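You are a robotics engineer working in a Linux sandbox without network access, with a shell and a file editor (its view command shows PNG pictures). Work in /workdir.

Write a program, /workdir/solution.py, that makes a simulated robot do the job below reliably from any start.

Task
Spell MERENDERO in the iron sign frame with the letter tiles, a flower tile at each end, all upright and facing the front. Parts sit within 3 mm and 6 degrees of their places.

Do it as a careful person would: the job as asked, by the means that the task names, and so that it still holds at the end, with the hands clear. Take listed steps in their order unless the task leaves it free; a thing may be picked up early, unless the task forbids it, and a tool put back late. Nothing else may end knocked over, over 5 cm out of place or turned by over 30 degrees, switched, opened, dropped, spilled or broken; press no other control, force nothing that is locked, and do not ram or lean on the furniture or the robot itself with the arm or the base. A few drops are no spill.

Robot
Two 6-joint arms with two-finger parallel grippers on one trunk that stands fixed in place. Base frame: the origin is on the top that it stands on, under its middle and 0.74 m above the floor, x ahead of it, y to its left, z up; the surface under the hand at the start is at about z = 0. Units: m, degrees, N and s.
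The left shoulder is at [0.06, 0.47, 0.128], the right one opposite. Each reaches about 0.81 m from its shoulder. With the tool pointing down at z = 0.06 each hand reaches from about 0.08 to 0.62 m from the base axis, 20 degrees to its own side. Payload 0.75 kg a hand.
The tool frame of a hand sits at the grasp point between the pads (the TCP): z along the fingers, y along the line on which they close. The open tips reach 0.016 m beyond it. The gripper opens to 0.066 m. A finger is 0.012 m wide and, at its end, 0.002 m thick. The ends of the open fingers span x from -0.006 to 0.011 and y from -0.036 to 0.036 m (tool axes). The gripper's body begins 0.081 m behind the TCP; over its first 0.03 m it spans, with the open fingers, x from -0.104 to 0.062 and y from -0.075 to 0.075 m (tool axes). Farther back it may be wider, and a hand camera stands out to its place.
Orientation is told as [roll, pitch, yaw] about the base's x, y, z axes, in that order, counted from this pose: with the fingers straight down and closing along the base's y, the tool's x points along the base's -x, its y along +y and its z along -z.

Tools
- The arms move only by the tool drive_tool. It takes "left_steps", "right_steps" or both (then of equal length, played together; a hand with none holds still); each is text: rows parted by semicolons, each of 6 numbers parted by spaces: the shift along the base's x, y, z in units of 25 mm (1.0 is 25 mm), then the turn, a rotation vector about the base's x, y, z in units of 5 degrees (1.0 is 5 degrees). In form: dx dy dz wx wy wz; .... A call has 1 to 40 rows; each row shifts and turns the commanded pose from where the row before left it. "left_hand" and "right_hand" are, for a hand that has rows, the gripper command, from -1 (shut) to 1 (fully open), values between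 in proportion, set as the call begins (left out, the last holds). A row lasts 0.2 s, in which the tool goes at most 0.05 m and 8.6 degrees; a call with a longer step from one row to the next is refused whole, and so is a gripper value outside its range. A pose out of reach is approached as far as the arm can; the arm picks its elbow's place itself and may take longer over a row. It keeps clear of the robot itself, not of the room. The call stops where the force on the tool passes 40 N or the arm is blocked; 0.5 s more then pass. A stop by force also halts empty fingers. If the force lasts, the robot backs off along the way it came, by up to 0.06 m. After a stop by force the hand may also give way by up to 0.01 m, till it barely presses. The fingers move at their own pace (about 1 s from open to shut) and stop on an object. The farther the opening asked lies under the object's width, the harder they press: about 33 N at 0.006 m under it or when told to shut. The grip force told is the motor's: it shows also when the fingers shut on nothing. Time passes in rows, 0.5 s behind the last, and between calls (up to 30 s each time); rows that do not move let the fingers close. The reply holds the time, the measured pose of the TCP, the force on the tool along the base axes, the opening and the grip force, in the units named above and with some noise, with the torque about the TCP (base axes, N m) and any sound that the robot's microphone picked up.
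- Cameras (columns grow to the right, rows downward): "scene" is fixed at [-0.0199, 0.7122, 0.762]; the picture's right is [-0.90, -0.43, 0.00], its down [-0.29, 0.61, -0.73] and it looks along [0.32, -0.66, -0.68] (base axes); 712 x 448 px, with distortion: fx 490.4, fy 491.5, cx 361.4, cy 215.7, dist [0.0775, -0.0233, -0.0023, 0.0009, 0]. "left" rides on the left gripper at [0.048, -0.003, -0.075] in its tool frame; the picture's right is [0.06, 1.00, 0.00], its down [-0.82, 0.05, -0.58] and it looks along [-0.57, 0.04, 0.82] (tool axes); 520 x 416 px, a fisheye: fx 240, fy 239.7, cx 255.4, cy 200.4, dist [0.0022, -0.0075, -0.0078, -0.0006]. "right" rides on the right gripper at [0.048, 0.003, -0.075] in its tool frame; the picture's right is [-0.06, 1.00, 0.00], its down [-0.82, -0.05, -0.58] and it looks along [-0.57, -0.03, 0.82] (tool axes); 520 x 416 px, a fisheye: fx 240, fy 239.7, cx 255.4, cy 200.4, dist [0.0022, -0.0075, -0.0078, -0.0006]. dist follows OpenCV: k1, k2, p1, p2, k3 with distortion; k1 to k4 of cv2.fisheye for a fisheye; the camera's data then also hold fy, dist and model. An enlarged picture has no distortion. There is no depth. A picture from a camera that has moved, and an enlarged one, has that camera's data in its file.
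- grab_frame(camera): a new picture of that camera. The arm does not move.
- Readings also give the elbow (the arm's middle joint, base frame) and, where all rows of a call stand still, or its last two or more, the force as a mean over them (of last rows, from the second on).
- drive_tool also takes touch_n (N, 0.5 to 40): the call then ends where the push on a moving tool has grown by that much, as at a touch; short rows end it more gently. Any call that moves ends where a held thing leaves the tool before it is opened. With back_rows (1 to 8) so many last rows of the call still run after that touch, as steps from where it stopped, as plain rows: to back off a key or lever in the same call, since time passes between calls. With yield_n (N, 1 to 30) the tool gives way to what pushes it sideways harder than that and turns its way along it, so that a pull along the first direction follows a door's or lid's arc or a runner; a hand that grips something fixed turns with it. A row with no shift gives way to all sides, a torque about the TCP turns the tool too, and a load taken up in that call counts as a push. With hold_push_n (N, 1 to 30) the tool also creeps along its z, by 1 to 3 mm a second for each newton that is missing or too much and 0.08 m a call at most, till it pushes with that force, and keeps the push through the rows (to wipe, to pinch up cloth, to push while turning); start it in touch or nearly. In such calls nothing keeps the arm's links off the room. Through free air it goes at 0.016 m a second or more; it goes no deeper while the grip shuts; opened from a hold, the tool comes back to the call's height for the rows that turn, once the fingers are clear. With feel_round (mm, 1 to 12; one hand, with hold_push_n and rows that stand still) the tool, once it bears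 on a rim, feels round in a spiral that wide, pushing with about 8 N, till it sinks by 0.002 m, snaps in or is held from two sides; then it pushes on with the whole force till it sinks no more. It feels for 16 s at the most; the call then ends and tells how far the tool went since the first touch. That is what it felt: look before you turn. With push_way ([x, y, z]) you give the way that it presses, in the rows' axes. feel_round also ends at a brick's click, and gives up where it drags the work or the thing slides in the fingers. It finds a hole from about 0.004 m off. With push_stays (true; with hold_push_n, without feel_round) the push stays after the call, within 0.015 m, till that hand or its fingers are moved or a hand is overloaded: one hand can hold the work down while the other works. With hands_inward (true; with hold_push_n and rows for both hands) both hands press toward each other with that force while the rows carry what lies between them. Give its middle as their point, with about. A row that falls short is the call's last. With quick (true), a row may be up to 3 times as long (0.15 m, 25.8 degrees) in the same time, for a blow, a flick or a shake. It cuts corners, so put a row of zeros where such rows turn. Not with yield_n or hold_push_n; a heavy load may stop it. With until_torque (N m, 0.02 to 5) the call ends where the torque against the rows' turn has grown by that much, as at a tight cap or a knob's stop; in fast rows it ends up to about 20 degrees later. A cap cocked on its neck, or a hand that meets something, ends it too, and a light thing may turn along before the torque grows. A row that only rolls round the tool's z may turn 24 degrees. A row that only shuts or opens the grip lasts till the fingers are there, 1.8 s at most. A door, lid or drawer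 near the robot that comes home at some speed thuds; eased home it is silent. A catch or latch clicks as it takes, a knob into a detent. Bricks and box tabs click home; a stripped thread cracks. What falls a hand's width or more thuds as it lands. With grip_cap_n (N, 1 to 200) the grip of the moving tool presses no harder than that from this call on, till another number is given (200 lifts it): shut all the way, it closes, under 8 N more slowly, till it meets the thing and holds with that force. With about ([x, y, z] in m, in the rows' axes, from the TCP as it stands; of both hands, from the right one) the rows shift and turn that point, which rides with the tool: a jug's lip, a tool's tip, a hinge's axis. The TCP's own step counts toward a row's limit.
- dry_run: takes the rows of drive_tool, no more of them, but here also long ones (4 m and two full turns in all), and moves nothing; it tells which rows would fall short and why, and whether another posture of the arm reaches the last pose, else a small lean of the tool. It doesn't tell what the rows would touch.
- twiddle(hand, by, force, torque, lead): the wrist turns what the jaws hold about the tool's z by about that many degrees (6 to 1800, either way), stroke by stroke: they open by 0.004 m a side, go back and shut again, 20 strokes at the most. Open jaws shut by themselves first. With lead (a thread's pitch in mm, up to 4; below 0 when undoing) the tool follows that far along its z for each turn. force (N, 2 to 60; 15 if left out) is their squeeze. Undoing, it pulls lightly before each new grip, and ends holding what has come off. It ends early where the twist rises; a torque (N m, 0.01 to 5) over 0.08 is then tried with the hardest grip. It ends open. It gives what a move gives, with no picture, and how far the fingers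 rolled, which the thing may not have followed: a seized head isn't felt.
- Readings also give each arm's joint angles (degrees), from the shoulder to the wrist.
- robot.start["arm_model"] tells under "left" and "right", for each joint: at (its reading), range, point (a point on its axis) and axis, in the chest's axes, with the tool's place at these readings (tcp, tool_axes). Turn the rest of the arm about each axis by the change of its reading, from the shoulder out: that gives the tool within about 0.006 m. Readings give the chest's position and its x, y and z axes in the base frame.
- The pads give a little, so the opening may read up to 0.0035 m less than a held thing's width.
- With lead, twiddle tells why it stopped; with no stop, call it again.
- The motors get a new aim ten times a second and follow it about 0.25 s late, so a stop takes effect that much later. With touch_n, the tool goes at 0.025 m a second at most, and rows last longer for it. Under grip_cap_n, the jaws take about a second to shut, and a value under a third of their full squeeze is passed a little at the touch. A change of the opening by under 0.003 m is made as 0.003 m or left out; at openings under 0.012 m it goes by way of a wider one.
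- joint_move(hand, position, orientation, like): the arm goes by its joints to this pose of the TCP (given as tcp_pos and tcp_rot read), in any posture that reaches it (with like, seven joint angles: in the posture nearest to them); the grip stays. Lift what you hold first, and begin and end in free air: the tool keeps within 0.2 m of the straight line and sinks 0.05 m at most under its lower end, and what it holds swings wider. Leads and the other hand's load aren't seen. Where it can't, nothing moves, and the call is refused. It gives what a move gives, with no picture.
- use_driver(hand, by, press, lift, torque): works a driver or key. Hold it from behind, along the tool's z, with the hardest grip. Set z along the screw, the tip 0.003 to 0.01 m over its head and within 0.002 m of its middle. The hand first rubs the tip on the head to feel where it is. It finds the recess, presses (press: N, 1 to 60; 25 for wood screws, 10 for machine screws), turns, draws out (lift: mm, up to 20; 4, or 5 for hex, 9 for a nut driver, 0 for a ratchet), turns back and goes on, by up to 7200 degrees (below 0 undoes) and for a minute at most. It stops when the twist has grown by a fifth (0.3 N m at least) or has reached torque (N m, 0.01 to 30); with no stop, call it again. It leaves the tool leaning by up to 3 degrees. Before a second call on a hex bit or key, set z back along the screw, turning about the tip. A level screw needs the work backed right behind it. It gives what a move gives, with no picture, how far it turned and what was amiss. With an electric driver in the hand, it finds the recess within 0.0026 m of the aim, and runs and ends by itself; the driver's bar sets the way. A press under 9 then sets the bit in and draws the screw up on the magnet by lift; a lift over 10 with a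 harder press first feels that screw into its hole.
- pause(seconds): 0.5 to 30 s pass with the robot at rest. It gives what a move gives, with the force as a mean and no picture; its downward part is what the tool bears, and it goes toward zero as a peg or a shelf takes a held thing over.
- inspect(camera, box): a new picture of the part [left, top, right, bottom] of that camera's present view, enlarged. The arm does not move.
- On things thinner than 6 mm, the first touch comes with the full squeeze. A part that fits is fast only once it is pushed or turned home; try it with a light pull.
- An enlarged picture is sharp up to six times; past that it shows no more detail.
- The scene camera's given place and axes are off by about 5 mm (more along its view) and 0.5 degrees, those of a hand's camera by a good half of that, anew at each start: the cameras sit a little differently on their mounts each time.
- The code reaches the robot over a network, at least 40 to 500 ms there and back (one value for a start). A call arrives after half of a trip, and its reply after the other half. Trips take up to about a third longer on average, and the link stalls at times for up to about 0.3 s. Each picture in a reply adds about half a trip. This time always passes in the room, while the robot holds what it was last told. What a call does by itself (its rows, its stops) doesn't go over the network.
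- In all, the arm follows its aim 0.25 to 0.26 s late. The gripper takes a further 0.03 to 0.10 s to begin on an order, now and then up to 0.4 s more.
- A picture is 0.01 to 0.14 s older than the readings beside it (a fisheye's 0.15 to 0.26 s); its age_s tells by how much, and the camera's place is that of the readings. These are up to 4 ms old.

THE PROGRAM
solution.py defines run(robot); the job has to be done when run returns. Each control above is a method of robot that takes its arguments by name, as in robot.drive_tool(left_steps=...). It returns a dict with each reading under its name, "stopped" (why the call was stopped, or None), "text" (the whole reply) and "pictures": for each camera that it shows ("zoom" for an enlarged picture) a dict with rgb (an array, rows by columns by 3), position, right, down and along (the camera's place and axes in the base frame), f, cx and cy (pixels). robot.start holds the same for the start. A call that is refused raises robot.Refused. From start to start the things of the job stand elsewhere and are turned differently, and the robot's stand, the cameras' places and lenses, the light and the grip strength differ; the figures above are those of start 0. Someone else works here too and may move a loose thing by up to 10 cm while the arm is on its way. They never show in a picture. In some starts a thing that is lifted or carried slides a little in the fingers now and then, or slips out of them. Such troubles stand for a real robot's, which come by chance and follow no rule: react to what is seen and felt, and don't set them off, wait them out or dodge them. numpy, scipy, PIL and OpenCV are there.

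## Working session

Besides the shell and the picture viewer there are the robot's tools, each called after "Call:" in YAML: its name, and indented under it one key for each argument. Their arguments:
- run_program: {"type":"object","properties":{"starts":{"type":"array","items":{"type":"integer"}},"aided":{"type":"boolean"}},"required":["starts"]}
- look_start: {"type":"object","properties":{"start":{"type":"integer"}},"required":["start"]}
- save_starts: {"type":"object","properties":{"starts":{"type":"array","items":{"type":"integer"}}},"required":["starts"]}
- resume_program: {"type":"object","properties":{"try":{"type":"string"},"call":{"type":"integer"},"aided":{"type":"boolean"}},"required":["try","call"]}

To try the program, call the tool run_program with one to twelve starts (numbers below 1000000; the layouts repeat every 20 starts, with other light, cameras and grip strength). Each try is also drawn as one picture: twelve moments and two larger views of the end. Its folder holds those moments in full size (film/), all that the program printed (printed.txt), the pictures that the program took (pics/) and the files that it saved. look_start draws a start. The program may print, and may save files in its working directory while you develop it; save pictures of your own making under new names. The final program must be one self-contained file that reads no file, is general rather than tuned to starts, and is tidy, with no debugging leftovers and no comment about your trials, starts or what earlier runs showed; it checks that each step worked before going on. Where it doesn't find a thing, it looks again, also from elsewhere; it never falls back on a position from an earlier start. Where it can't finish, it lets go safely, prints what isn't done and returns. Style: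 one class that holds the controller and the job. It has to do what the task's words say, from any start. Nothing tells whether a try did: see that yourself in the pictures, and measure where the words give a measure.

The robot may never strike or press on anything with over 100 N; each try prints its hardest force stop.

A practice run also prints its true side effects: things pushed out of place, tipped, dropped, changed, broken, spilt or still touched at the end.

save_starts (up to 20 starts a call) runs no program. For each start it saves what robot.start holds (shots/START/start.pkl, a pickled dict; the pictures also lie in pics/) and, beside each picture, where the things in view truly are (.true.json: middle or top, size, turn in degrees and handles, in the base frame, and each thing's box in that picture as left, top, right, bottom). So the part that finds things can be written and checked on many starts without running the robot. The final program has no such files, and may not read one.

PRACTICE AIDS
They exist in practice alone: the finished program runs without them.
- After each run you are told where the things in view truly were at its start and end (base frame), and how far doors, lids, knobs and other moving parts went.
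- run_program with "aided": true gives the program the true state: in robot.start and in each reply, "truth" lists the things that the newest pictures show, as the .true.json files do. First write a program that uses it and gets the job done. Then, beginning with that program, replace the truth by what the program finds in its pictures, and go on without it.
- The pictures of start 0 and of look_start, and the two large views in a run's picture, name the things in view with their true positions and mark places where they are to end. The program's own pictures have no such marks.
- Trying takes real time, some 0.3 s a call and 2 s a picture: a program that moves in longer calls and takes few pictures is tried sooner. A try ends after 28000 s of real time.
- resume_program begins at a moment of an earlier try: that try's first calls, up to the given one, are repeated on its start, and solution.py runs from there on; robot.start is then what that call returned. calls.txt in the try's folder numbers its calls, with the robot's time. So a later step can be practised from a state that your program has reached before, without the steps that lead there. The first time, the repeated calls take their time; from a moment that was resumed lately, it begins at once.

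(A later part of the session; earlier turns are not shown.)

Call:
run_program:
  starts: [2009,2010,2011,2012,2013,2015,2016,2018,2001,2002,2005,2014]

```text
start 2009: the program ran to its end; ended at 561 s after 373 calls; force stops 0; side effects: none; picture: runs/022_start2009/film.png
truly, at the start (base frame, m): iron sign frame middle [0.265, -0.035, 0.036], turned 42.0 degrees; flower tile middle [0.31, 0.275, 0.042], turned -90.0 degrees; letter tile middle [0.21, -0.363, 0.042], turned -90.0 degrees; letter tile middle [0.21, 0.223, 0.042], turned -90.0 degrees; letter tile middle [0.31, 0.327, 0.042], turned -90.0 degrees; letter tile middle [0.31, -0.415, 0.042], turned -90.0 degrees; letter tile middle [0.21, 0.327, 0.042], turned -90.0 degrees; letter tile middle [0.21, -0.467, 0.042], turned -90.0 degrees; letter tile middle [0.21, -0.415, 0.042], turned -90.0 degrees; letter tile middle [0.31, -0.363, 0.042], turned -90.0 degrees; letter tile middle [0.21, 0.275, 0.042], turned -90.0 degrees; flower tile middle [0.31, 0.223, 0.042], turned -90.0 degrees
truly, at the end (base frame, m): iron sign frame middle [0.265, -0.035, 0.036], turned 42.0 degrees; flower tile middle [0.415, 0.098, 0.066], turned 42.0 degrees; letter tile middle [0.145, -0.141, 0.066], turned 42.0 degrees; letter tile middle [0.325, 0.018, 0.066], turned 42.0 degrees; letter tile middle [0.354, 0.044, 0.066], turned 42.0 degrees; letter tile middle [0.176, -0.115, 0.066], turned 42.0 degrees; letter tile middle [0.265, -0.035, 0.066], turned 41.0 degrees; letter tile middle [0.295, -0.008, 0.066], turned 42.0 degrees; letter tile middle [0.235, -0.061, 0.066], turned 42.0 degrees; letter tile middle [0.205, -0.088, 0.066], turned 41.0 degrees; letter tile middle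 [0.384, 0.071, 0.066], turned 42.0 degrees; flower tile middle [0.115, -0.168, 0.066], turned 42.0 degrees
The sign is complete.

start 2010: the program ran to its end; ended at 623 s after 404 calls; force stops 0; side effects: none; picture: runs/022_start2010/film.png
truly, at the start (base frame, m): iron sign frame middle [0.324, -0.124, 0.036], turned -82.0 degrees; flower tile middle [0.36, 0.225, 0.042], turned -90.0 degrees; letter tile middle [0.26, -0.413, 0.042], turned -90.0 degrees; letter tile middle [0.26, 0.173, 0.042], turned -90.0 degrees; letter tile middle [0.36, 0.277, 0.042], turned -90.0 degrees; letter tile middle [0.36, -0.465, 0.042], turned -90.0 degrees; letter tile middle [0.26, 0.277, 0.042], turned -90.0 degrees; letter tile middle [0.26, -0.517, 0.042], turned -90.0 degrees; letter tile middle [0.26, -0.465, 0.042], turned -90.0 degrees; letter tile middle [0.36, -0.413, 0.042], turned -90.0 degrees; letter tile middle [0.26, 0.225, 0.042], turned -90.0 degrees; flower tile middle [0.36, 0.173, 0.042], turned -90.0 degrees
truly, at the end (base frame, m): iron sign frame middle [0.324, -0.124, 0.036], turned -82.0 degrees; flower tile middle [0.297, 0.074, 0.066], turned -82.0 degrees; letter tile middle [0.303, 0.034, 0.066], turned -82.0 degrees; letter tile middle [0.308, -0.005, 0.066], turned -82.0 degrees; letter tile middle [0.313, -0.045, 0.066], turned -83.0 degrees; letter tile middle [0.335, -0.203, 0.066], turned -82.0 degrees; letter tile middle [0.325, -0.124, 0.066], turned -82.0 degrees; letter tile middle [0.33, -0.164, 0.066], turned -82.0 degrees; letter tile middle [0.319, -0.084, 0.066], turned -82.0 degrees; letter tile middle [0.34, -0.243, 0.066], turned -82.0 degrees; letter tile middle [0.346, -0.283, 0.066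], turned -82.0 degrees; flower tile middle [0.352, -0.322, 0.066], turned -82.0 degrees
The sign is complete.

start 2011: the program ran to its end; ended at 541 s after 363 calls; force stops 0; side effects: none; picture: runs/022_start2011/film.png
truly, at the start (base frame, m): iron sign frame middle [0.326, -0.117, 0.036], turned 144.0 degrees; flower tile middle [0.36, 0.225, 0.042], turned -90.0 degrees; letter tile middle [0.26, -0.413, 0.042], turned -90.0 degrees; letter tile middle [0.26, 0.173, 0.042], turned -90.0 degrees; letter tile middle [0.36, 0.277, 0.042], turned -90.0 degrees; letter tile middle [0.36, -0.465, 0.042], turned -90.0 degrees; letter tile middle [0.26, 0.277, 0.042], turned -90.0 degrees; letter tile middle [0.26, -0.517, 0.042], turned -90.0 degrees; letter tile middle [0.26, -0.465, 0.042], turned -90.0 degrees; letter tile middle [0.36, -0.413, 0.042], turned -90.0 degrees; letter tile middle [0.26, 0.225, 0.042], turned -90.0 degrees; flower tile middle [0.36, 0.173, 0.042], turned -90.0 degrees
truly, at the end (base frame, m): iron sign frame middle [0.326, -0.117, 0.036], turned 144.0 degrees; flower tile middle [0.163, 0.0, 0.066], turned 144.0 degrees; letter tile middle [0.456, -0.21, 0.066], turned 144.0 degrees; letter tile middle [0.262, -0.07, 0.066], turned 144.0 degrees; letter tile middle [0.229, -0.047, 0.066], turned 145.0 degrees; letter tile middle [0.359, -0.14, 0.066], turned 144.0 degrees; letter tile middle [0.327, -0.117, 0.066], turned 144.0 degrees; letter tile middle [0.294, -0.093, 0.066], turned 144.0 degrees; letter tile middle [0.424, -0.186, 0.066], turned 144.0 degrees; letter tile middle [0.391, -0.163, 0.066], turned 144.0 degrees; letter tile middle [0.196, -0.023, 0.066], turned 146.0 degrees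; flower tile middle [0.489, -0.233, 0.066], turned 144.0 degrees
The sign is complete.

start 2012: the program ran to its end; ended at 531 s after 394 calls; force stops 0; side effects: none; picture: runs/022_start2012/film.png
truly, at the start (base frame, m): iron sign frame middle [0.204, -0.111, 0.036], turned -86.0 degrees; flower tile middle [0.31, 0.225, 0.042], turned -90.0 degrees; letter tile middle [0.21, -0.413, 0.042], turned -90.0 degrees; letter tile middle [0.21, 0.173, 0.042], turned -90.0 degrees; letter tile middle [0.31, 0.277, 0.042], turned -90.0 degrees; letter tile middle [0.31, -0.465, 0.042], turned -90.0 degrees; letter tile middle [0.21, 0.277, 0.042], turned -90.0 degrees; letter tile middle [0.21, -0.517, 0.042], turned -90.0 degrees; letter tile middle [0.21, -0.465, 0.042], turned -90.0 degrees; letter tile middle [0.31, -0.413, 0.042], turned -90.0 degrees; letter tile middle [0.21, 0.225, 0.042], turned -90.0 degrees; flower tile middle [0.31, 0.173, 0.042], turned -90.0 degrees
truly, at the end (base frame, m): iron sign frame middle [0.204, -0.111, 0.036], turned -86.0 degrees; flower tile middle [0.19, 0.088, 0.066], turned -86.0 degrees; letter tile middle [0.193, 0.049, 0.066], turned -87.0 degrees; letter tile middle [0.196, 0.009, 0.066], turned -86.0 degrees; letter tile middle [0.198, -0.032, 0.066], turned -86.0 degrees; letter tile middle [0.209, -0.191, 0.066], turned -86.0 degrees; letter tile middle [0.203, -0.112, 0.066], turned -86.0 degrees; letter tile middle [0.206, -0.151, 0.066], turned -86.0 degrees; letter tile middle [0.201, -0.071, 0.066], turned -86.0 degrees; letter tile middle [0.212, -0.231, 0.066], turned -86.0 degrees; letter tile middle [0.214, -0.271, 0.066], turned -86.0 degrees; flower tile middle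 [0.217, -0.311, 0.066], turned -87.0 degrees
The sign is complete.

start 2013: the program ran to its end; ended at 618 s after 388 calls; force stops 0; side effects: none; picture: runs/022_start2013/film.png
truly, at the start (base frame, m): iron sign frame middle [0.329, -0.068, 0.036], turned -103.0 degrees; flower tile middle [0.36, 0.275, 0.042], turned -90.0 degrees; letter tile middle [0.26, -0.363, 0.042], turned -90.0 degrees; letter tile middle [0.26, 0.223, 0.042], turned -90.0 degrees; letter tile middle [0.36, 0.327, 0.042], turned -90.0 degrees; letter tile middle [0.36, -0.415, 0.042], turned -90.0 degrees; letter tile middle [0.26, 0.327, 0.042], turned -90.0 degrees; letter tile middle [0.26, -0.467, 0.042], turned -90.0 degrees; letter tile middle [0.26, -0.415, 0.042], turned -90.0 degrees; letter tile middle [0.36, -0.363, 0.042], turned -90.0 degrees; letter tile middle [0.26, 0.275, 0.042], turned -90.0 degrees; flower tile middle [0.36, 0.223, 0.042], turned -90.0 degrees
truly, at the end (base frame, m): iron sign frame middle [0.329, -0.068, 0.036], turned -103.0 degrees; flower tile middle [0.375, 0.126, 0.066], turned -103.0 degrees; letter tile middle [0.366, 0.088, 0.066], turned -103.0 degrees; letter tile middle [0.356, 0.048, 0.066], turned -103.0 degrees; letter tile middle [0.347, 0.01, 0.066], turned -103.0 degrees; letter tile middle [0.31, -0.146, 0.066], turned -103.0 degrees; letter tile middle [0.329, -0.069, 0.066], turned -103.0 degrees; letter tile middle [0.32, -0.107, 0.066], turned -103.0 degrees; letter tile middle [0.338, -0.029, 0.066], turned -103.0 degrees; letter tile middle [0.301, -0.185, 0.066], turned -103.0 degrees; letter tile middle [0.292, -0.224, 0.066], turned -103.0 degrees; flower tile middle [0.283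, -0.263, 0.066], turned -103.0 degrees
The sign is complete.

start 2015: the program ran to its end; ended at 695 s after 473 calls; force stops 0; side effects: none; picture: runs/022_start2015/film.png
truly, at the start (base frame, m): iron sign frame middle [0.283, -0.069, 0.036], turned 30.0 degrees; flower tile middle [0.36, 0.275, 0.042], turned -90.0 degrees; letter tile middle [0.26, -0.363, 0.042], turned -90.0 degrees; letter tile middle [0.26, 0.223, 0.042], turned -90.0 degrees; letter tile middle [0.36, 0.327, 0.042], turned -90.0 degrees; letter tile middle [0.36, -0.415, 0.042], turned -90.0 degrees; letter tile middle [0.26, 0.327, 0.042], turned -90.0 degrees; letter tile middle [0.26, -0.467, 0.042], turned -90.0 degrees; letter tile middle [0.26, -0.415, 0.042], turned -90.0 degrees; letter tile middle [0.36, -0.363, 0.042], turned -90.0 degrees; letter tile middle [0.26, 0.275, 0.042], turned -90.0 degrees; flower tile middle [0.36, 0.223, 0.042], turned -90.0 degrees
truly, at the end (base frame, m): iron sign frame middle [0.283, -0.069, 0.036], turned 30.0 degrees; flower tile middle [0.111, -0.17, 0.066], turned 30.0 degrees; letter tile middle [0.145, -0.149, 0.066], turned 30.0 degrees; letter tile middle [0.249, -0.089, 0.066], turned 30.0 degrees; letter tile middle [0.387, -0.007, 0.066], turned 30.0 degrees; letter tile middle [0.352, -0.028, 0.066], turned 30.0 degrees; letter tile middle [0.284, -0.068, 0.066], turned 30.0 degrees; letter tile middle [0.318, -0.049, 0.066], turned 30.0 degrees; letter tile middle [0.18, -0.129, 0.066], turned 30.0 degrees; letter tile middle [0.214, -0.109, 0.066], turned 30.0 degrees; letter tile middle [0.421, 0.013, 0.066], turned 30.0 degrees; flower tile middle [0.456, 0.033, 0.066], turned 30.0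 degrees
The sign is complete.

start 2016: the program ran to its end; ended at 776 s after 486 calls; force stops 0; side effects: none; picture: runs/022_start2016/film.png
truly, at the start (base frame, m): iron sign frame middle [0.324, -0.097, 0.036], turned -135.0 degrees; flower tile middle [0.36, 0.275, 0.042], turned -90.0 degrees; letter tile middle [0.26, -0.363, 0.042], turned -90.0 degrees; letter tile middle [0.26, 0.223, 0.042], turned -90.0 degrees; letter tile middle [0.36, 0.327, 0.042], turned -90.0 degrees; letter tile middle [0.36, -0.415, 0.042], turned -90.0 degrees; letter tile middle [0.26, 0.327, 0.042], turned -90.0 degrees; letter tile middle [0.26, -0.467, 0.042], turned -90.0 degrees; letter tile middle [0.26, -0.415, 0.042], turned -90.0 degrees; letter tile middle [0.36, -0.363, 0.042], turned -90.0 degrees; letter tile middle [0.26, 0.275, 0.042], turned -90.0 degrees; flower tile middle [0.36, 0.223, 0.042], turned -90.0 degrees
truly, at the end (base frame, m): iron sign frame middle [0.324, -0.097, 0.036], turned -135.0 degrees; flower tile middle [0.465, 0.046, 0.066], turned -135.0 degrees; letter tile middle [0.437, 0.017, 0.066], turned -135.0 degrees; letter tile middle [0.409, -0.012, 0.066], turned -135.0 degrees; letter tile middle [0.381, -0.04, 0.066], turned -134.0 degrees; letter tile middle [0.268, -0.154, 0.066], turned -135.0 degrees; letter tile middle [0.324, -0.097, 0.066], turned -135.0 degrees; letter tile middle [0.297, -0.125, 0.066], turned -134.0 degrees; letter tile middle [0.352, -0.068, 0.066], turned -134.0 degrees; letter tile middle [0.24, -0.182, 0.066], turned -135.0 degrees; letter tile middle [0.212, -0.211, 0.066], turned -135.0 degrees; flower tile middle [0.184, -0.239, 0.066], turned -134.0 degrees
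The sign is complete.

start 2018: the program ran to its end; ended at 603 s after 406 calls; force stops 0; side effects: none; picture: runs/022_start2018/film.png
truly, at the start (base frame, m): iron sign frame middle [0.264, 0.024, 0.036], turned -106.0 degrees; flower tile middle [0.36, 0.375, 0.042], turned -90.0 degrees; letter tile middle [0.26, -0.263, 0.042], turned -90.0 degrees; letter tile middle [0.26, 0.323, 0.042], turned -90.0 degrees; letter tile middle [0.36, 0.427, 0.042], turned -90.0 degrees; letter tile middle [0.36, -0.315, 0.042], turned -90.0 degrees; letter tile middle [0.26, 0.427, 0.042], turned -90.0 degrees; letter tile middle [0.26, -0.367, 0.042], turned -90.0 degrees; letter tile middle [0.26, -0.315, 0.042], turned -90.0 degrees; letter tile middle [0.36, -0.263, 0.042], turned -90.0 degrees; letter tile middle [0.26, 0.375, 0.042], turned -90.0 degrees; flower tile middle [0.36, 0.323, 0.042], turned -90.0 degrees
truly, at the end (base frame, m): iron sign frame middle [0.264, 0.024, 0.036], turned -106.0 degrees; flower tile middle [0.32, 0.216, 0.066], turned -106.0 degrees; letter tile middle [0.309, 0.178, 0.066], turned -106.0 degrees; letter tile middle [0.298, 0.14, 0.066], turned -106.0 degrees; letter tile middle [0.286, 0.101, 0.066], turned -107.0 degrees; letter tile middle [0.275, 0.063, 0.066], turned -106.0 degrees; letter tile middle [0.264, 0.024, 0.066], turned -106.0 degrees; letter tile middle [0.253, -0.014, 0.066], turned -106.0 degrees; letter tile middle [0.242, -0.052, 0.066], turned -106.0 degrees; letter tile middle [0.23, -0.091, 0.066], turned -106.0 degrees; letter tile middle [0.219, -0.13, 0.066], turned -106.0 degrees; flower tile middle [0.208, -0.168, 0.066], turned -106.0 degrees
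The sign is complete.

start 2001: the program ran to its end; ended at 744 s after 438 calls; force stops 0; side effects: none; picture: runs/022_start2001/film.png
truly, at the start (base frame, m): iron sign frame middle [0.418, 0.033, 0.036], turned -158.0 degrees; flower tile middle [0.24, -0.275, 0.042], turned 90.0 degrees; letter tile middle [0.34, 0.363, 0.042], turned 90.0 degrees; letter tile middle [0.34, -0.223, 0.042], turned 90.0 degrees; letter tile middle [0.24, -0.327, 0.042], turned 90.0 degrees; letter tile middle [0.24, 0.415, 0.042], turned 90.0 degrees; letter tile middle [0.34, -0.327, 0.042], turned 90.0 degrees; letter tile middle [0.34, 0.467, 0.042], turned 90.0 degrees; letter tile middle [0.34, 0.415, 0.042], turned 90.0 degrees; letter tile middle [0.24, 0.363, 0.042], turned 90.0 degrees; letter tile middle [0.34, -0.275, 0.042], turned 90.0 degrees; flower tile middle [0.24, -0.223, 0.042], turned 90.0 degrees
truly, at the end (base frame, m): iron sign frame middle [0.418, 0.033, 0.036], turned -158.0 degrees; flower tile middle [0.604, 0.108, 0.066], turned -158.0 degrees; letter tile middle [0.567, 0.092, 0.066], turned -158.0 degrees; letter tile middle [0.344, 0.003, 0.066], turned -158.0 degrees; letter tile middle [0.307, -0.012, 0.066], turned -158.0 degrees; letter tile middle [0.529, 0.077, 0.066], turned -158.0 degrees; letter tile middle [0.418, 0.032, 0.066], turned -158.0 degrees; letter tile middle [0.381, 0.017, 0.066], turned -158.0 degrees; letter tile middle [0.455, 0.047, 0.066], turned -158.0 degrees; letter tile middle [0.492, 0.063, 0.066], turned -158.0 degrees; letter tile middle [0.269, -0.027, 0.066], turned -158.0 degrees; flower tile middle [0.232, -0.042, 0.066], turned -158.0 degrees
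The sign is complete.

start 2002: the program ran to its end; ended at 533 s after 362 calls; force stops 0; side effects: none; picture: runs/022_start2002/film.png
truly, at the start (base frame, m): iron sign frame middle [0.188, 0.015, 0.036], turned -103.0 degrees; flower tile middle [0.31, 0.375, 0.042], turned -90.0 degrees; letter tile middle [0.21, -0.263, 0.042], turned -90.0 degrees; letter tile middle [0.21, 0.323, 0.042], turned -90.0 degrees; letter tile middle [0.31, 0.427, 0.042], turned -90.0 degrees; letter tile middle [0.31, -0.315, 0.042], turned -90.0 degrees; letter tile middle [0.21, 0.427, 0.042], turned -90.0 degrees; letter tile middle [0.21, -0.367, 0.042], turned -90.0 degrees; letter tile middle [0.21, -0.315, 0.042], turned -90.0 degrees; letter tile middle [0.31, -0.263, 0.042], turned -90.0 degrees; letter tile middle [0.21, 0.375, 0.042], turned -90.0 degrees; flower tile middle [0.31, 0.323, 0.042], turned -90.0 degrees
truly, at the end (base frame, m): iron sign frame middle [0.188, 0.015, 0.036], turned -103.0 degrees; flower tile middle [0.143, -0.18, 0.066], turned -103.0 degrees; letter tile middle [0.225, 0.171, 0.066], turned -103.0 degrees; letter tile middle [0.216, 0.132, 0.066], turned -103.0 degrees; letter tile middle [0.207, 0.093, 0.066], turned -103.0 degrees; letter tile middle [0.197, 0.054, 0.066], turned -103.0 degrees; letter tile middle [0.188, 0.014, 0.066], turned -104.0 degrees; letter tile middle [0.179, -0.024, 0.066], turned -103.0 degrees; letter tile middle [0.17, -0.063, 0.066], turned -103.0 degrees; letter tile middle [0.16, -0.102, 0.066], turned -103.0 degrees; letter tile middle [0.152, -0.141, 0.066], turned -103.0 degrees; flower tile middle [0.234, 0.209, 0.066], turned -103.0 degrees
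The sign is complete.

start 2005: the program ran to its end; ended at 528 s after 366 calls; force stops 0; side effects: none; picture: runs/022_start2005/film.png
truly, at the start (base frame, m): iron sign frame middle [0.239, -0.027, 0.036], turned 58.0 degrees; flower tile middle [0.31, 0.325, 0.042], turned -90.0 degrees; letter tile middle [0.21, -0.313, 0.042], turned -90.0 degrees; letter tile middle [0.21, 0.273, 0.042], turned -90.0 degrees; letter tile middle [0.31, 0.377, 0.042], turned -90.0 degrees; letter tile middle [0.31, -0.365, 0.042], turned -90.0 degrees; letter tile middle [0.21, 0.377, 0.042], turned -90.0 degrees; letter tile middle [0.21, -0.417, 0.042], turned -90.0 degrees; letter tile middle [0.21, -0.365, 0.042], turned -90.0 degrees; letter tile middle [0.31, -0.313, 0.042], turned -90.0 degrees; letter tile middle [0.21, 0.325, 0.042], turned -90.0 degrees; flower tile middle [0.31, 0.273, 0.042], turned -90.0 degrees
truly, at the end (base frame, m): iron sign frame middle [0.239, -0.027, 0.036], turned 58.0 degrees; flower tile middle [0.131, -0.195, 0.066], turned 58.0 degrees; letter tile middle [0.153, -0.162, 0.066], turned 57.0 degrees; letter tile middle [0.282, 0.04, 0.066], turned 58.0 degrees; letter tile middle [0.303, 0.075, 0.066], turned 57.0 degrees; letter tile middle [0.217, -0.061, 0.066], turned 57.0 degrees; letter tile middle [0.239, -0.027, 0.066], turned 58.0 degrees; letter tile middle [0.26, 0.007, 0.066], turned 58.0 degrees; letter tile middle [0.174, -0.128, 0.066], turned 58.0 degrees; letter tile middle [0.196, -0.094, 0.066], turned 58.0 degrees; letter tile middle [0.325, 0.108, 0.066], turned 57.0 degrees; flower tile middle [0.346, 0.142, 0.066], turned 58.0 degrees
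The sign is complete.

start 2014: the program ran to its end; ended at 559 s after 411 calls; force stops 0; side effects: none; picture: runs/022_start2014/film.png
truly, at the start (base frame, m): iron sign frame middle [0.168, -0.112, 0.036], turned -93.0 degrees; flower tile middle [0.31, 0.225, 0.042], turned -90.0 degrees; letter tile middle [0.21, -0.413, 0.042], turned -90.0 degrees; letter tile middle [0.21, 0.173, 0.042], turned -90.0 degrees; letter tile middle [0.31, 0.277, 0.042], turned -90.0 degrees; letter tile middle [0.31, -0.465, 0.042], turned -90.0 degrees; letter tile middle [0.21, 0.277, 0.042], turned -90.0 degrees; letter tile middle [0.21, -0.517, 0.042], turned -90.0 degrees; letter tile middle [0.21, -0.465, 0.042], turned -90.0 degrees; letter tile middle [0.31, -0.413, 0.042], turned -90.0 degrees; letter tile middle [0.21, 0.225, 0.042], turned -90.0 degrees; flower tile middle [0.31, 0.173, 0.042], turned -90.0 degrees
truly, at the end (base frame, m): iron sign frame middle [0.168, -0.112, 0.036], turned -93.0 degrees; flower tile middle [0.177, 0.088, 0.066], turned -92.0 degrees; letter tile middle [0.176, 0.048, 0.066], turned -93.0 degrees; letter tile middle [0.174, 0.008, 0.066], turned -93.0 degrees; letter tile middle [0.172, -0.032, 0.066], turned -92.0 degrees; letter tile middle [0.165, -0.192, 0.066], turned -92.0 degrees; letter tile middle [0.169, -0.112, 0.066], turned -92.0 degrees; letter tile middle [0.167, -0.152, 0.066], turned -92.0 degrees; letter tile middle [0.17, -0.072, 0.066], turned -93.0 degrees; letter tile middle [0.163, -0.231, 0.066], turned -93.0 degrees; letter tile middle [0.162, -0.271, 0.066], turned -93.0 degrees; flower tile middle [0.159, -0.312, 0.066], turned -93.0 degrees
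The sign is complete.
```

```bash
cd /workdir; cp solution.py dev/sol_v2.py; ls runs/022_start2009 runs/022_start2009/film; cat runs/022_*/printed.txt | sort | uniq -c
cat > dev/verify.py <<'EOF'
import numpy as np
# frame x y yaw | tiles (x y yaw) in the order * M E R E N D E R O *; every z was 0.066
D={
2009:"265 -35 42|415 98 42,145 -141 42,325 18 42,354 44 42,176 -115 42,265 -35 41,295 -8 42,235 -61 42,205 -88 41,384 71 42,115 -168 42",
2010:"324 -124 -82|297 74 -82,303 34 -82,308 -5 -82,313 -45 -83,335 -203 -82,325 -124 -82,330 -164 -82,319 -84 -82,340 -243 -82,346 -283 -82,352 -322 -82",
2011:"326 -117 144|163 0 144,456 -210 144,262 -70 144,229 -47 145,359 -140 144,327 -117 144,294 -93 144,424 -186 144,391 -163 144,196 -23 146,489 -233 144",
2012:"204 -111 -86|190 88 -86,193 49 -87,196 9 -86,198 -32 -86,209 -191 -86,203 -112 -86,206 -151 -86,201 -71 -86,212 -231 -86,214 -271 -86,217 -311 -87",
2013:"329 -68 -103|375 126 -103,366 88 -103,356 48 -103,347 10 -103,310 -146 -103,329 -69 -103,320 -107 -103,338 -29 -103,301 -185 -103,292 -224 -103,283 -263 -103",
2015:"283 -69 30|111 -170 30,145 -149 30,249 -89 30,387 -7 30,352 -28 30,284 -68 30,318 -49 30,180 -129 30,214 -109 30,421 13 30,456 33 30",
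2016:"324 -97 -135|465 46 -135,437 17 -135,409 -12 -135,381 -40 -134,268 -154 -135,324 -97 -135,297 -125 -134,352 -68 -134,240 -182 -135,212 -211 -135,184 -239 -134",
2018:"264 24 -106|320 216 -106,309 178 -106,298 140 -106,286 101 -107,275 63 -106,264 24 -106,253 -14 -106,242 -52 -106,230 -91 -106,219 -130 -106,208 -168 -106",
2001:"418 33 -158|604 108 -158,567 92 -158,344 3 -158,307 -12 -158,529 77 -158,418 32 -158,381 17 -158,455 47 -158,492 63 -158,269 -27 -158,232 -42 -158",
2002:"188 15 -103|143 -180 -103,225 171 -103,216 132 -103,207 93 -103,197 54 -103,188 14 -104,179 -24 -103,170 -63 -103,160 -102 -103,152 -141 -103,234 209 -103",
2005:"239 -27 58|131 -195 58,153 -162 57,282 40 58,303 75 57,217 -61 57,239 -27 58,260 7 58,174 -128 58,196 -94 58,325 108 57,346 142 58",
2014:"168 -112 -93|177 88 -92,176 48 -93,174 8 -93,172 -32 -92,165 -192 -92,169 -112 -92,167 -152 -92,170 -72 -93,163 -231 -93,162 -271 -93,159 -312 -93"}
for s,t in D.items():
    f,ts=t.split('|'); f=np.array(f.split(),float); T=np.array([x.split() for x in ts.split(',')],float)
    u=np.array([np.cos(np.radians(f[2])),np.sin(np.radians(f[2]))]); d=T[:,:2]-f[:2]; k=np.rint(d@u/40)
    word=''.join(c for _,c in sorted(zip(k,'*MERENDERO*')))
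    print(s,word,sorted(k)==list(range(-5,6)),'max off %.1f mm'%np.linalg.norm(d-40*k[:,None]*u,axis=1).max(),'max turn %.0f deg'%np.abs(T[:,2]-f[2]).max())
EOF
python3 dev/verify.py
python3 - <<'EOF'
import cv2,numpy as np,glob
ims=[]
for d in sorted(glob.glob('/workdir/runs/022_*')):
    im=cv2.imread(sorted(glob.glob(d+'/film/*'))[-1]); im=cv2.resize(im,(640,403)); cv2.putText(im,d[-4:],(5,20),0,.7,(0,255,255),2); ims.append(im)
cv2.imwrite('/workdir/pics/a.png',np.vstack([np.hstack(ims[i:i+3]) for i in range(0,12,3)]))
EOF
```

```text
runs/022_start2009:
calls.txt
film
film.png
pics
printed.txt
solution.py

runs/022_start2009/film:
00_0s.png
01_22s.png
02_49s.png
03_77s.png
04_110s.png
05_146s.png
06_201s.png
07_249s.png
08_313s.png
09_392s.png
10_488s.png
11_561s.png
     12 The sign is complete.
2009 *MERENDERO* True max off 1.6 mm max turn 1 deg
2010 *MERENDERO* True max off 1.3 mm max turn 1 deg
2011 *MERENDERO* True max off 2.0 mm max turn 2 deg
2012 *MERENDERO* True max off 1.4 mm max turn 1 deg
2013 *MERENDERO* True max off 1.3 mm max turn 0 deg
2015 *MERENDERO* True max off 2.1 mm max turn 0 deg
2016 *MERENDERO* True max off 1.6 mm max turn 1 deg
2018 *MERENDERO* True max off 1.1 mm max turn 1 deg
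2001 *MERENDERO* True max off 1.1 mm max turn 0 deg
2002 *MERENDERO* True max off 1.3 mm max turn 1 deg
2005 *MERENDERO* True max off 2.6 mm max turn 1 deg
2014 *MERENDERO* True max off 2.5 mm max turn 1 deg
```

View /workdir/pics/a.png

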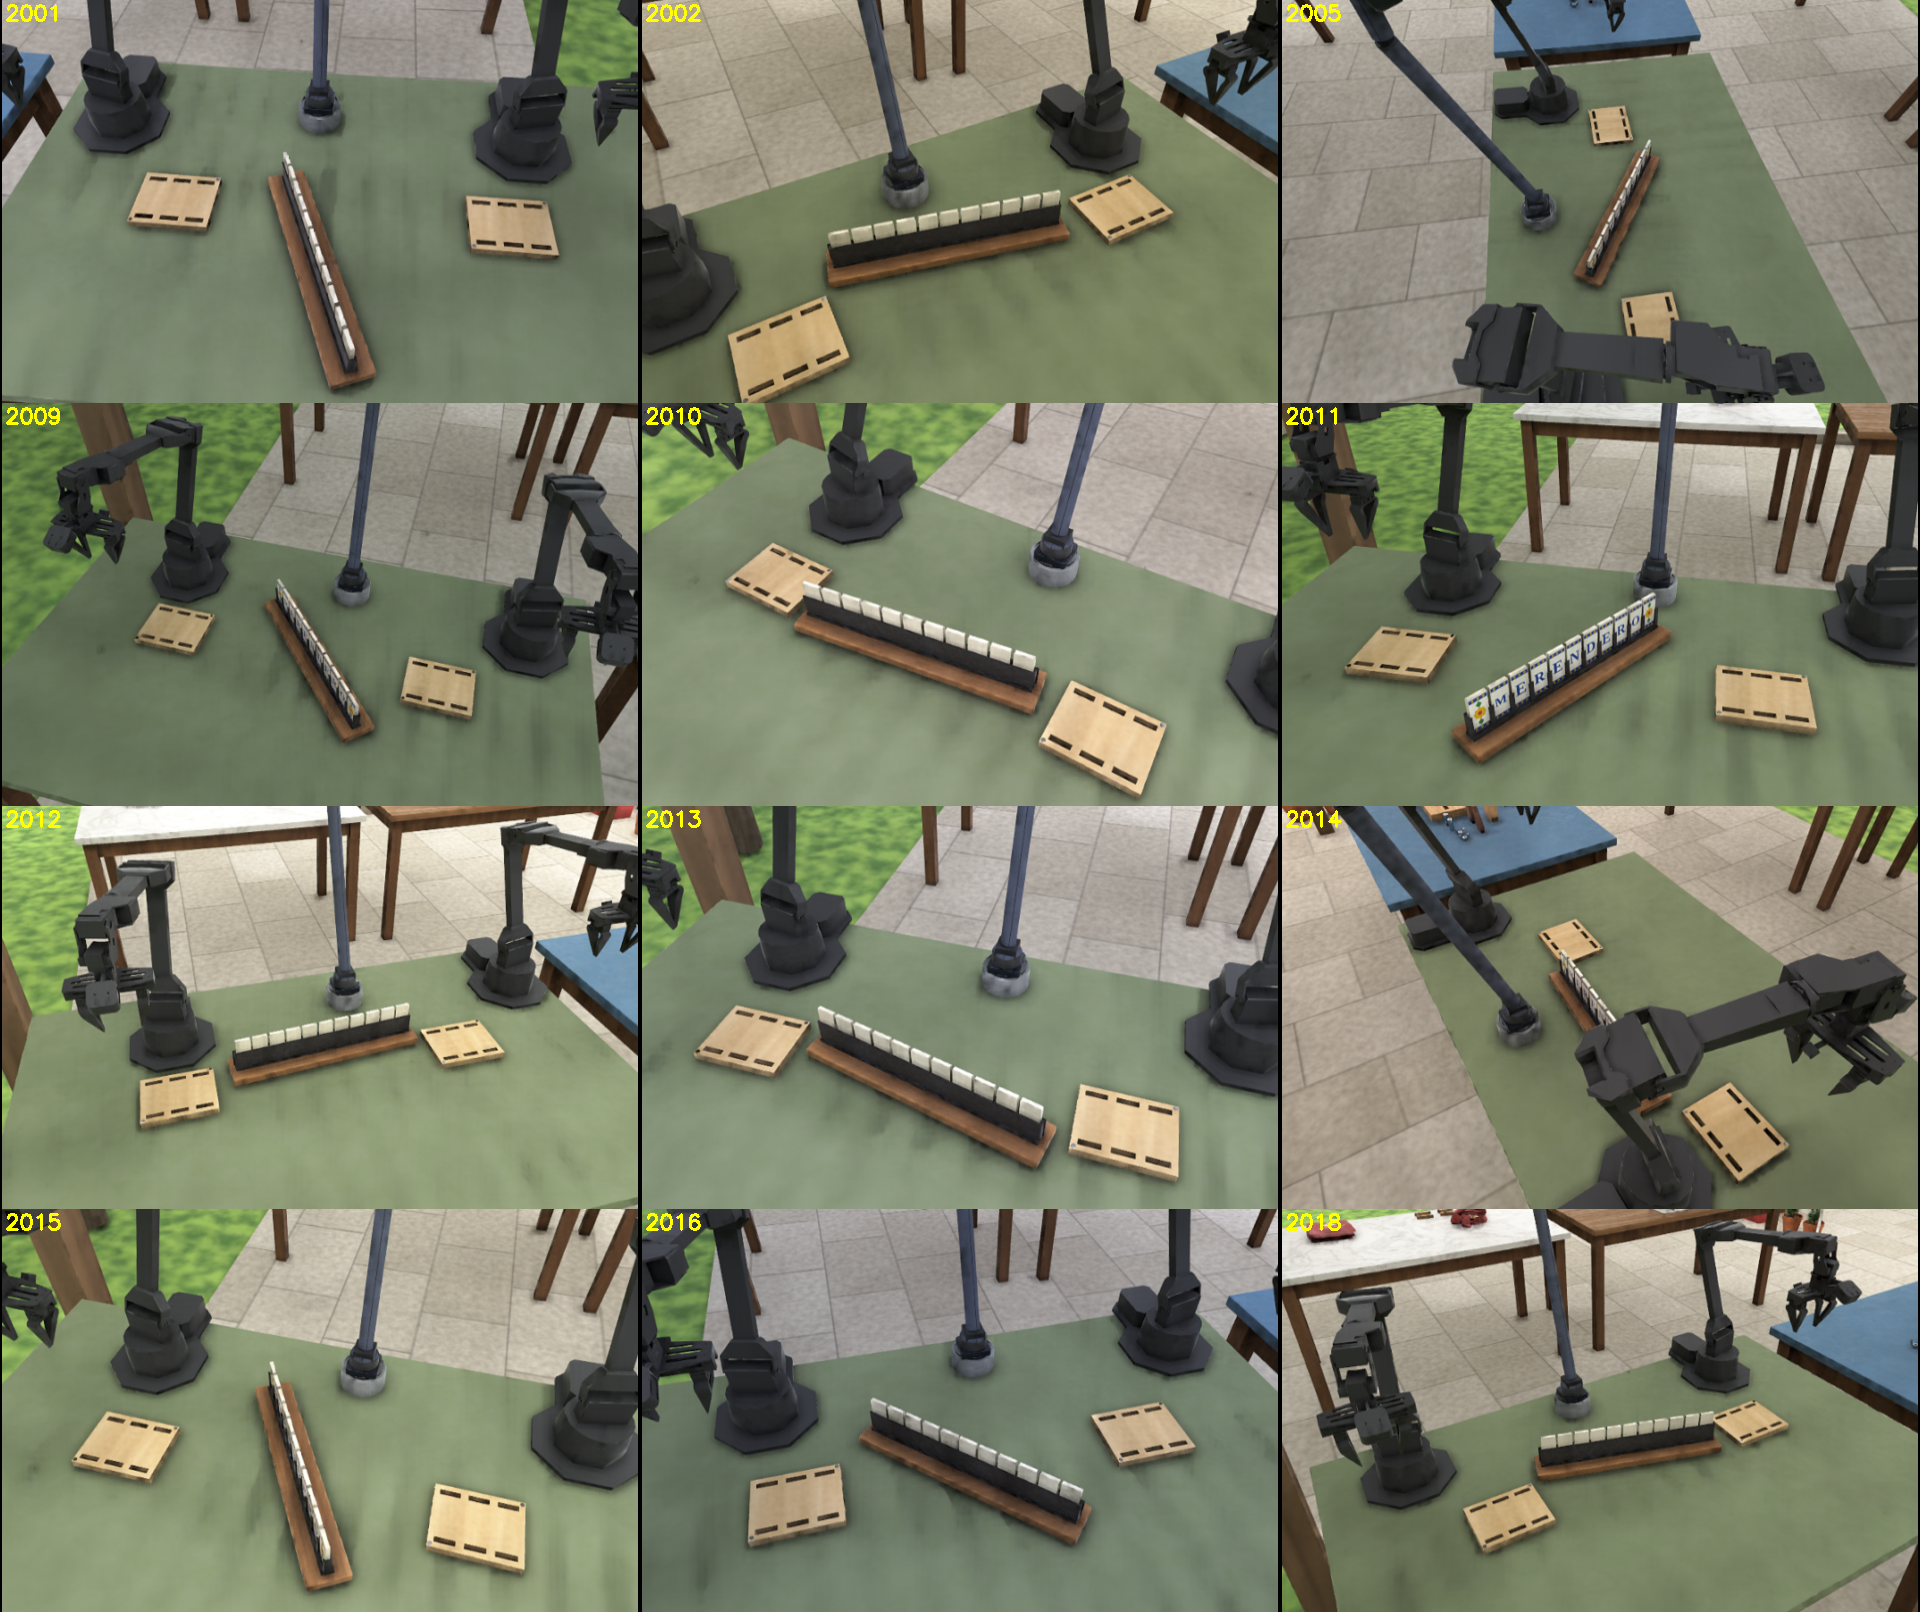

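Call:
run_program:
  starts: [3000,3003,3004,3006,3007,3008,3017,3019]

```text
start 3000: the program ran to its end; ended at 598 s after 391 calls; force stops 0; side effects: none; picture: runs/023_start3000/film.png
truly, at the start (base frame, m): iron sign frame middle [0.257, 0.035, 0.036], turned 81.0 degrees; flower tile middle [0.36, 0.375, 0.042], turned -90.0 degrees; letter tile middle [0.26, -0.263, 0.042], turned -90.0 degrees; letter tile middle [0.26, 0.323, 0.042], turned -90.0 degrees; letter tile middle [0.36, 0.427, 0.042], turned -90.0 degrees; letter tile middle [0.36, -0.315, 0.042], turned -90.0 degrees; letter tile middle [0.26, 0.427, 0.042], turned -90.0 degrees; letter tile middle [0.26, -0.367, 0.042], turned -90.0 degrees; letter tile middle [0.26, -0.315, 0.042], turned -90.0 degrees; letter tile middle [0.36, -0.263, 0.042], turned -90.0 degrees; letter tile middle [0.26, 0.375, 0.042], turned -90.0 degrees; flower tile middle [0.36, 0.323, 0.042], turned -90.0 degrees
truly, at the end (base frame, m): iron sign frame middle [0.257, 0.035, 0.036], turned 81.0 degrees; flower tile middle [0.289, 0.232, 0.066], turned 81.0 degrees; letter tile middle [0.231, -0.123, 0.066], turned 81.0 degrees; letter tile middle [0.269, 0.114, 0.066], turned 81.0 degrees; letter tile middle [0.276, 0.153, 0.066], turned 81.0 degrees; letter tile middle [0.238, -0.084, 0.066], turned 81.0 degrees; letter tile middle [0.257, 0.035, 0.066], turned 82.0 degrees; letter tile middle [0.263, 0.075, 0.066], turned 81.0 degrees; letter tile middle [0.25, -0.004, 0.066], turned 81.0 degrees; letter tile middle [0.244, -0.044, 0.066], turned 81.0 degrees; letter tile middle [0.283, 0.193, 0.066], turned 81.0 degrees; flower tile middle [0.225, -0.163, 0.066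], turned 81.0 degrees
The sign is complete.

start 3003: the program ran to its end; ended at 814 s after 486 calls; force stops 0; side effects: none; picture: runs/023_start3003/film.png
truly, at the start (base frame, m): iron sign frame middle [0.282, 0.118, 0.036], turned -4.0 degrees; flower tile middle [0.36, 0.375, 0.042], turned -90.0 degrees; letter tile middle [0.26, -0.263, 0.042], turned -90.0 degrees; letter tile middle [0.26, 0.323, 0.042], turned -90.0 degrees; letter tile middle [0.36, 0.427, 0.042], turned -90.0 degrees; letter tile middle [0.36, -0.315, 0.042], turned -90.0 degrees; letter tile middle [0.26, 0.427, 0.042], turned -90.0 degrees; letter tile middle [0.26, -0.367, 0.042], turned -90.0 degrees; letter tile middle [0.26, -0.315, 0.042], turned -90.0 degrees; letter tile middle [0.36, -0.263, 0.042], turned -90.0 degrees; letter tile middle [0.26, 0.375, 0.042], turned -90.0 degrees; flower tile middle [0.36, 0.323, 0.042], turned -90.0 degrees
truly, at the end (base frame, m): iron sign frame middle [0.282, 0.118, 0.036], turned -4.0 degrees; flower tile middle [0.482, 0.102, 0.066], turned -4.0 degrees; letter tile middle [0.123, 0.13, 0.066], turned -4.0 degrees; letter tile middle [0.242, 0.121, 0.066], turned -4.0 degrees; letter tile middle [0.402, 0.108, 0.066], turned -4.0 degrees; letter tile middle [0.163, 0.127, 0.066], turned -4.0 degrees; letter tile middle [0.282, 0.118, 0.066], turned -4.0 degrees; letter tile middle [0.322, 0.115, 0.066], turned -4.0 degrees; letter tile middle [0.362, 0.112, 0.066], turned -4.0 degrees; letter tile middle [0.203, 0.124, 0.066], turned -5.0 degrees; letter tile middle [0.442, 0.106, 0.066], turned -4.0 degrees; flower tile middle [0.083, 0.133, 0.066], turned -4.0 degrees
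The sign is complete.

start 3004: the program ran to its end; ended at 965 s after 485 calls; force stops 0; side effects: none; picture: runs/023_start3004/film.png
truly, at the start (base frame, m): iron sign frame middle [0.302, -0.116, 0.036], turned 36.0 degrees; flower tile middle [0.36, 0.275, 0.042], turned -90.0 degrees; letter tile middle [0.26, -0.363, 0.042], turned -90.0 degrees; letter tile middle [0.26, 0.223, 0.042], turned -90.0 degrees; letter tile middle [0.36, 0.327, 0.042], turned -90.0 degrees; letter tile middle [0.36, -0.415, 0.042], turned -90.0 degrees; letter tile middle [0.26, 0.327, 0.042], turned -90.0 degrees; letter tile middle [0.26, -0.467, 0.042], turned -90.0 degrees; letter tile middle [0.26, -0.415, 0.042], turned -90.0 degrees; letter tile middle [0.36, -0.363, 0.042], turned -90.0 degrees; letter tile middle [0.26, 0.275, 0.042], turned -90.0 degrees; flower tile middle [0.36, 0.223, 0.042], turned -90.0 degrees
truly, at the end (base frame, m): iron sign frame middle [0.302, -0.116, 0.036], turned 36.0 degrees; flower tile middle [0.464, 0.002, 0.066], turned 36.0 degrees; letter tile middle [0.172, -0.209, 0.066], turned 36.0 degrees; letter tile middle [0.27, -0.138, 0.066], turned 36.0 degrees; letter tile middle [0.237, -0.163, 0.066], turned 36.0 degrees; letter tile middle [0.204, -0.186, 0.066], turned 36.0 degrees; letter tile middle [0.301, -0.116, 0.066], turned 36.0 degrees; letter tile middle [0.335, -0.092, 0.066], turned 36.0 degrees; letter tile middle [0.367, -0.069, 0.066], turned 36.0 degrees; letter tile middle [0.4, -0.046, 0.066], turned 36.0 degrees; letter tile middle [0.432, -0.022, 0.066], turned 36.0 degrees; flower tile middle [0.139, -0.233, 0.066], turned 36.0 degrees
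The sign is complete.

start 3006: the program ran to its end; ended at 644 s after 474 calls; force stops 0; side effects: none; picture: runs/023_start3006/film.png
truly, at the start (base frame, m): iron sign frame middle [0.298, -0.16, 0.036], turned -16.0 degrees; flower tile middle [0.36, 0.275, 0.042], turned -90.0 degrees; letter tile middle [0.26, -0.363, 0.042], turned -90.0 degrees; letter tile middle [0.26, 0.223, 0.042], turned -90.0 degrees; letter tile middle [0.36, 0.327, 0.042], turned -90.0 degrees; letter tile middle [0.36, -0.415, 0.042], turned -90.0 degrees; letter tile middle [0.26, 0.327, 0.042], turned -90.0 degrees; letter tile middle [0.26, -0.467, 0.042], turned -90.0 degrees; letter tile middle [0.26, -0.415, 0.042], turned -90.0 degrees; letter tile middle [0.36, -0.363, 0.042], turned -90.0 degrees; letter tile middle [0.26, 0.275, 0.042], turned -90.0 degrees; flower tile middle [0.36, 0.223, 0.042], turned -90.0 degrees
truly, at the end (base frame, m): iron sign frame middle [0.298, -0.16, 0.036], turned -16.0 degrees; flower tile middle [0.105, -0.106, 0.066], turned -16.0 degrees; letter tile middle [0.143, -0.117, 0.066], turned -16.0 degrees; letter tile middle [0.259, -0.149, 0.066], turned -16.0 degrees; letter tile middle [0.413, -0.192, 0.066], turned -16.0 degrees; letter tile middle [0.374, -0.181, 0.066], turned -16.0 degrees; letter tile middle [0.298, -0.16, 0.066], turned -16.0 degrees; letter tile middle [0.336, -0.171, 0.066], turned -16.0 degrees; letter tile middle [0.182, -0.128, 0.066], turned -17.0 degrees; letter tile middle [0.221, -0.138, 0.066], turned -16.0 degrees; letter tile middle [0.452, -0.204, 0.066], turned -16.0 degrees; flower tile middle [0.49, -0.214, 0.066], turned -16.0 degrees
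The sign is complete.

start 3007: the program ran to its end; ended at 652 s after 389 calls; force stops 0; side effects: none; picture: runs/023_start3007/film.png
truly, at the start (base frame, m): iron sign frame middle [0.285, -0.077, 0.036], turned -80.0 degrees; flower tile middle [0.36, 0.275, 0.042], turned -90.0 degrees; letter tile middle [0.26, -0.363, 0.042], turned -90.0 degrees; letter tile middle [0.26, 0.223, 0.042], turned -90.0 degrees; letter tile middle [0.36, 0.327, 0.042], turned -90.0 degrees; letter tile middle [0.36, -0.415, 0.042], turned -90.0 degrees; letter tile middle [0.26, 0.327, 0.042], turned -90.0 degrees; letter tile middle [0.26, -0.467, 0.042], turned -90.0 degrees; letter tile middle [0.26, -0.415, 0.042], turned -90.0 degrees; letter tile middle [0.36, -0.363, 0.042], turned -90.0 degrees; letter tile middle [0.26, 0.275, 0.042], turned -90.0 degrees; flower tile middle [0.36, 0.223, 0.042], turned -90.0 degrees
truly, at the end (base frame, m): iron sign frame middle [0.285, -0.077, 0.036], turned -80.0 degrees; flower tile middle [0.321, -0.273, 0.066], turned -80.0 degrees; letter tile middle [0.257, 0.081, 0.066], turned -81.0 degrees; letter tile middle [0.264, 0.042, 0.066], turned -80.0 degrees; letter tile middle [0.271, 0.002, 0.066], turned -80.0 degrees; letter tile middle [0.278, -0.037, 0.066], turned -80.0 degrees; letter tile middle [0.285, -0.077, 0.066], turned -80.0 degrees; letter tile middle [0.292, -0.116, 0.066], turned -80.0 degrees; letter tile middle [0.3, -0.155, 0.066], turned -80.0 degrees; letter tile middle [0.306, -0.194, 0.066], turned -80.0 degrees; letter tile middle [0.313, -0.234, 0.066], turned -80.0 degrees; flower tile middle [0.25, 0.12, 0.066], turned -80.0 degrees
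The sign is complete.

start 3008: the program ran to its end; ended at 646 s after 411 calls; force stops 0; side effects: none; picture: runs/023_start3008/film.png
truly, at the start (base frame, m): iron sign frame middle [0.289, -0.077, 0.036], turned -83.0 degrees; flower tile middle [0.36, 0.275, 0.042], turned -90.0 degrees; letter tile middle [0.26, -0.363, 0.042], turned -90.0 degrees; letter tile middle [0.26, 0.223, 0.042], turned -90.0 degrees; letter tile middle [0.36, 0.327, 0.042], turned -90.0 degrees; letter tile middle [0.36, -0.415, 0.042], turned -90.0 degrees; letter tile middle [0.26, 0.327, 0.042], turned -90.0 degrees; letter tile middle [0.26, -0.467, 0.042], turned -90.0 degrees; letter tile middle [0.26, -0.415, 0.042], turned -90.0 degrees; letter tile middle [0.36, -0.363, 0.042], turned -90.0 degrees; letter tile middle [0.26, 0.275, 0.042], turned -90.0 degrees; flower tile middle [0.36, 0.223, 0.042], turned -90.0 degrees
truly, at the end (base frame, m): iron sign frame middle [0.289, -0.077, 0.036], turned -83.0 degrees; flower tile middle [0.266, 0.122, 0.066], turned -83.0 degrees; letter tile middle [0.271, 0.082, 0.066], turned -83.0 degrees; letter tile middle [0.276, 0.043, 0.066], turned -83.0 degrees; letter tile middle [0.28, 0.003, 0.066], turned -83.0 degrees; letter tile middle [0.298, -0.156, 0.066], turned -83.0 degrees; letter tile middle [0.29, -0.077, 0.066], turned -84.0 degrees; letter tile middle [0.294, -0.117, 0.066], turned -83.0 degrees; letter tile middle [0.285, -0.037, 0.066], turned -83.0 degrees; letter tile middle [0.303, -0.196, 0.066], turned -83.0 degrees; letter tile middle [0.308, -0.236, 0.066], turned -84.0 degrees; flower tile middle [0.312, -0.276, 0.066], turned -83.0 degrees
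The sign is complete.

start 3017: the program ran to its end; ended at 680 s after 469 calls; force stops 0; side effects: none; picture: runs/023_start3017/film.png
truly, at the start (base frame, m): iron sign frame middle [0.239, -0.111, 0.036], turned -67.0 degrees; flower tile middle [0.36, 0.225, 0.042], turned -90.0 degrees; letter tile middle [0.26, -0.413, 0.042], turned -90.0 degrees; letter tile middle [0.26, 0.173, 0.042], turned -90.0 degrees; letter tile middle [0.36, 0.277, 0.042], turned -90.0 degrees; letter tile middle [0.36, -0.465, 0.042], turned -90.0 degrees; letter tile middle [0.26, 0.277, 0.042], turned -90.0 degrees; letter tile middle [0.26, -0.517, 0.042], turned -90.0 degrees; letter tile middle [0.26, -0.465, 0.042], turned -90.0 degrees; letter tile middle [0.36, -0.413, 0.042], turned -90.0 degrees; letter tile middle [0.26, 0.225, 0.042], turned -90.0 degrees; flower tile middle [0.36, 0.173, 0.042], turned -90.0 degrees
truly, at the end (base frame, m): iron sign frame middle [0.239, -0.111, 0.036], turned -67.0 degrees; flower tile middle [0.317, -0.296, 0.066], turned -67.0 degrees; letter tile middle [0.177, 0.036, 0.066], turned -66.0 degrees; letter tile middle [0.193, 0.0, 0.066], turned -67.0 degrees; letter tile middle [0.208, -0.038, 0.066], turned -67.0 degrees; letter tile middle [0.271, -0.184, 0.066], turned -67.0 degrees; letter tile middle [0.239, -0.112, 0.066], turned -67.0 degrees; letter tile middle [0.255, -0.148, 0.066], turned -68.0 degrees; letter tile middle [0.224, -0.074, 0.066], turned -68.0 degrees; letter tile middle [0.286, -0.222, 0.066], turned -67.0 degrees; letter tile middle [0.301, -0.258, 0.066], turned -67.0 degrees; flower tile middle [0.162, 0.073, 0.066], turned -67.0 degrees
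Setback: a tile does not enter its slot.
The sign is complete.

start 3019: the program ran to its end; ended at 517 s after 345 calls; force stops 0; side effects: none; picture: runs/023_start3019/film.png
truly, at the start (base frame, m): iron sign frame middle [0.233, -0.161, 0.036], turned -87.0 degrees; flower tile middle [0.36, 0.175, 0.042], turned -90.0 degrees; letter tile middle [0.26, -0.463, 0.042], turned -90.0 degrees; letter tile middle [0.26, 0.123, 0.042], turned -90.0 degrees; letter tile middle [0.36, 0.227, 0.042], turned -90.0 degrees; letter tile middle [0.36, -0.515, 0.042], turned -90.0 degrees; letter tile middle [0.26, 0.227, 0.042], turned -90.0 degrees; letter tile middle [0.26, -0.567, 0.042], turned -90.0 degrees; letter tile middle [0.26, -0.515, 0.042], turned -90.0 degrees; letter tile middle [0.36, -0.463, 0.042], turned -90.0 degrees; letter tile middle [0.26, 0.175, 0.042], turned -90.0 degrees; flower tile middle [0.36, 0.123, 0.042], turned -90.0 degrees
truly, at the end (base frame, m): iron sign frame middle [0.233, -0.161, 0.036], turned -87.0 degrees; flower tile middle [0.222, 0.039, 0.066], turned -87.0 degrees; letter tile middle [0.224, -0.002, 0.066], turned -87.0 degrees; letter tile middle [0.226, -0.041, 0.066], turned -87.0 degrees; letter tile middle [0.229, -0.081, 0.066], turned -87.0 degrees; letter tile middle [0.238, -0.24, 0.066], turned -87.0 degrees; letter tile middle [0.233, -0.161, 0.066], turned -87.0 degrees; letter tile middle [0.236, -0.201, 0.066], turned -87.0 degrees; letter tile middle [0.231, -0.121, 0.066], turned -87.0 degrees; letter tile middle [0.24, -0.281, 0.066], turned -87.0 degrees; letter tile middle [0.242, -0.32, 0.066], turned -87.0 degrees; flower tile middle [0.244, -0.361, 0.066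], turned -88.0 degrees
The sign is complete.
```

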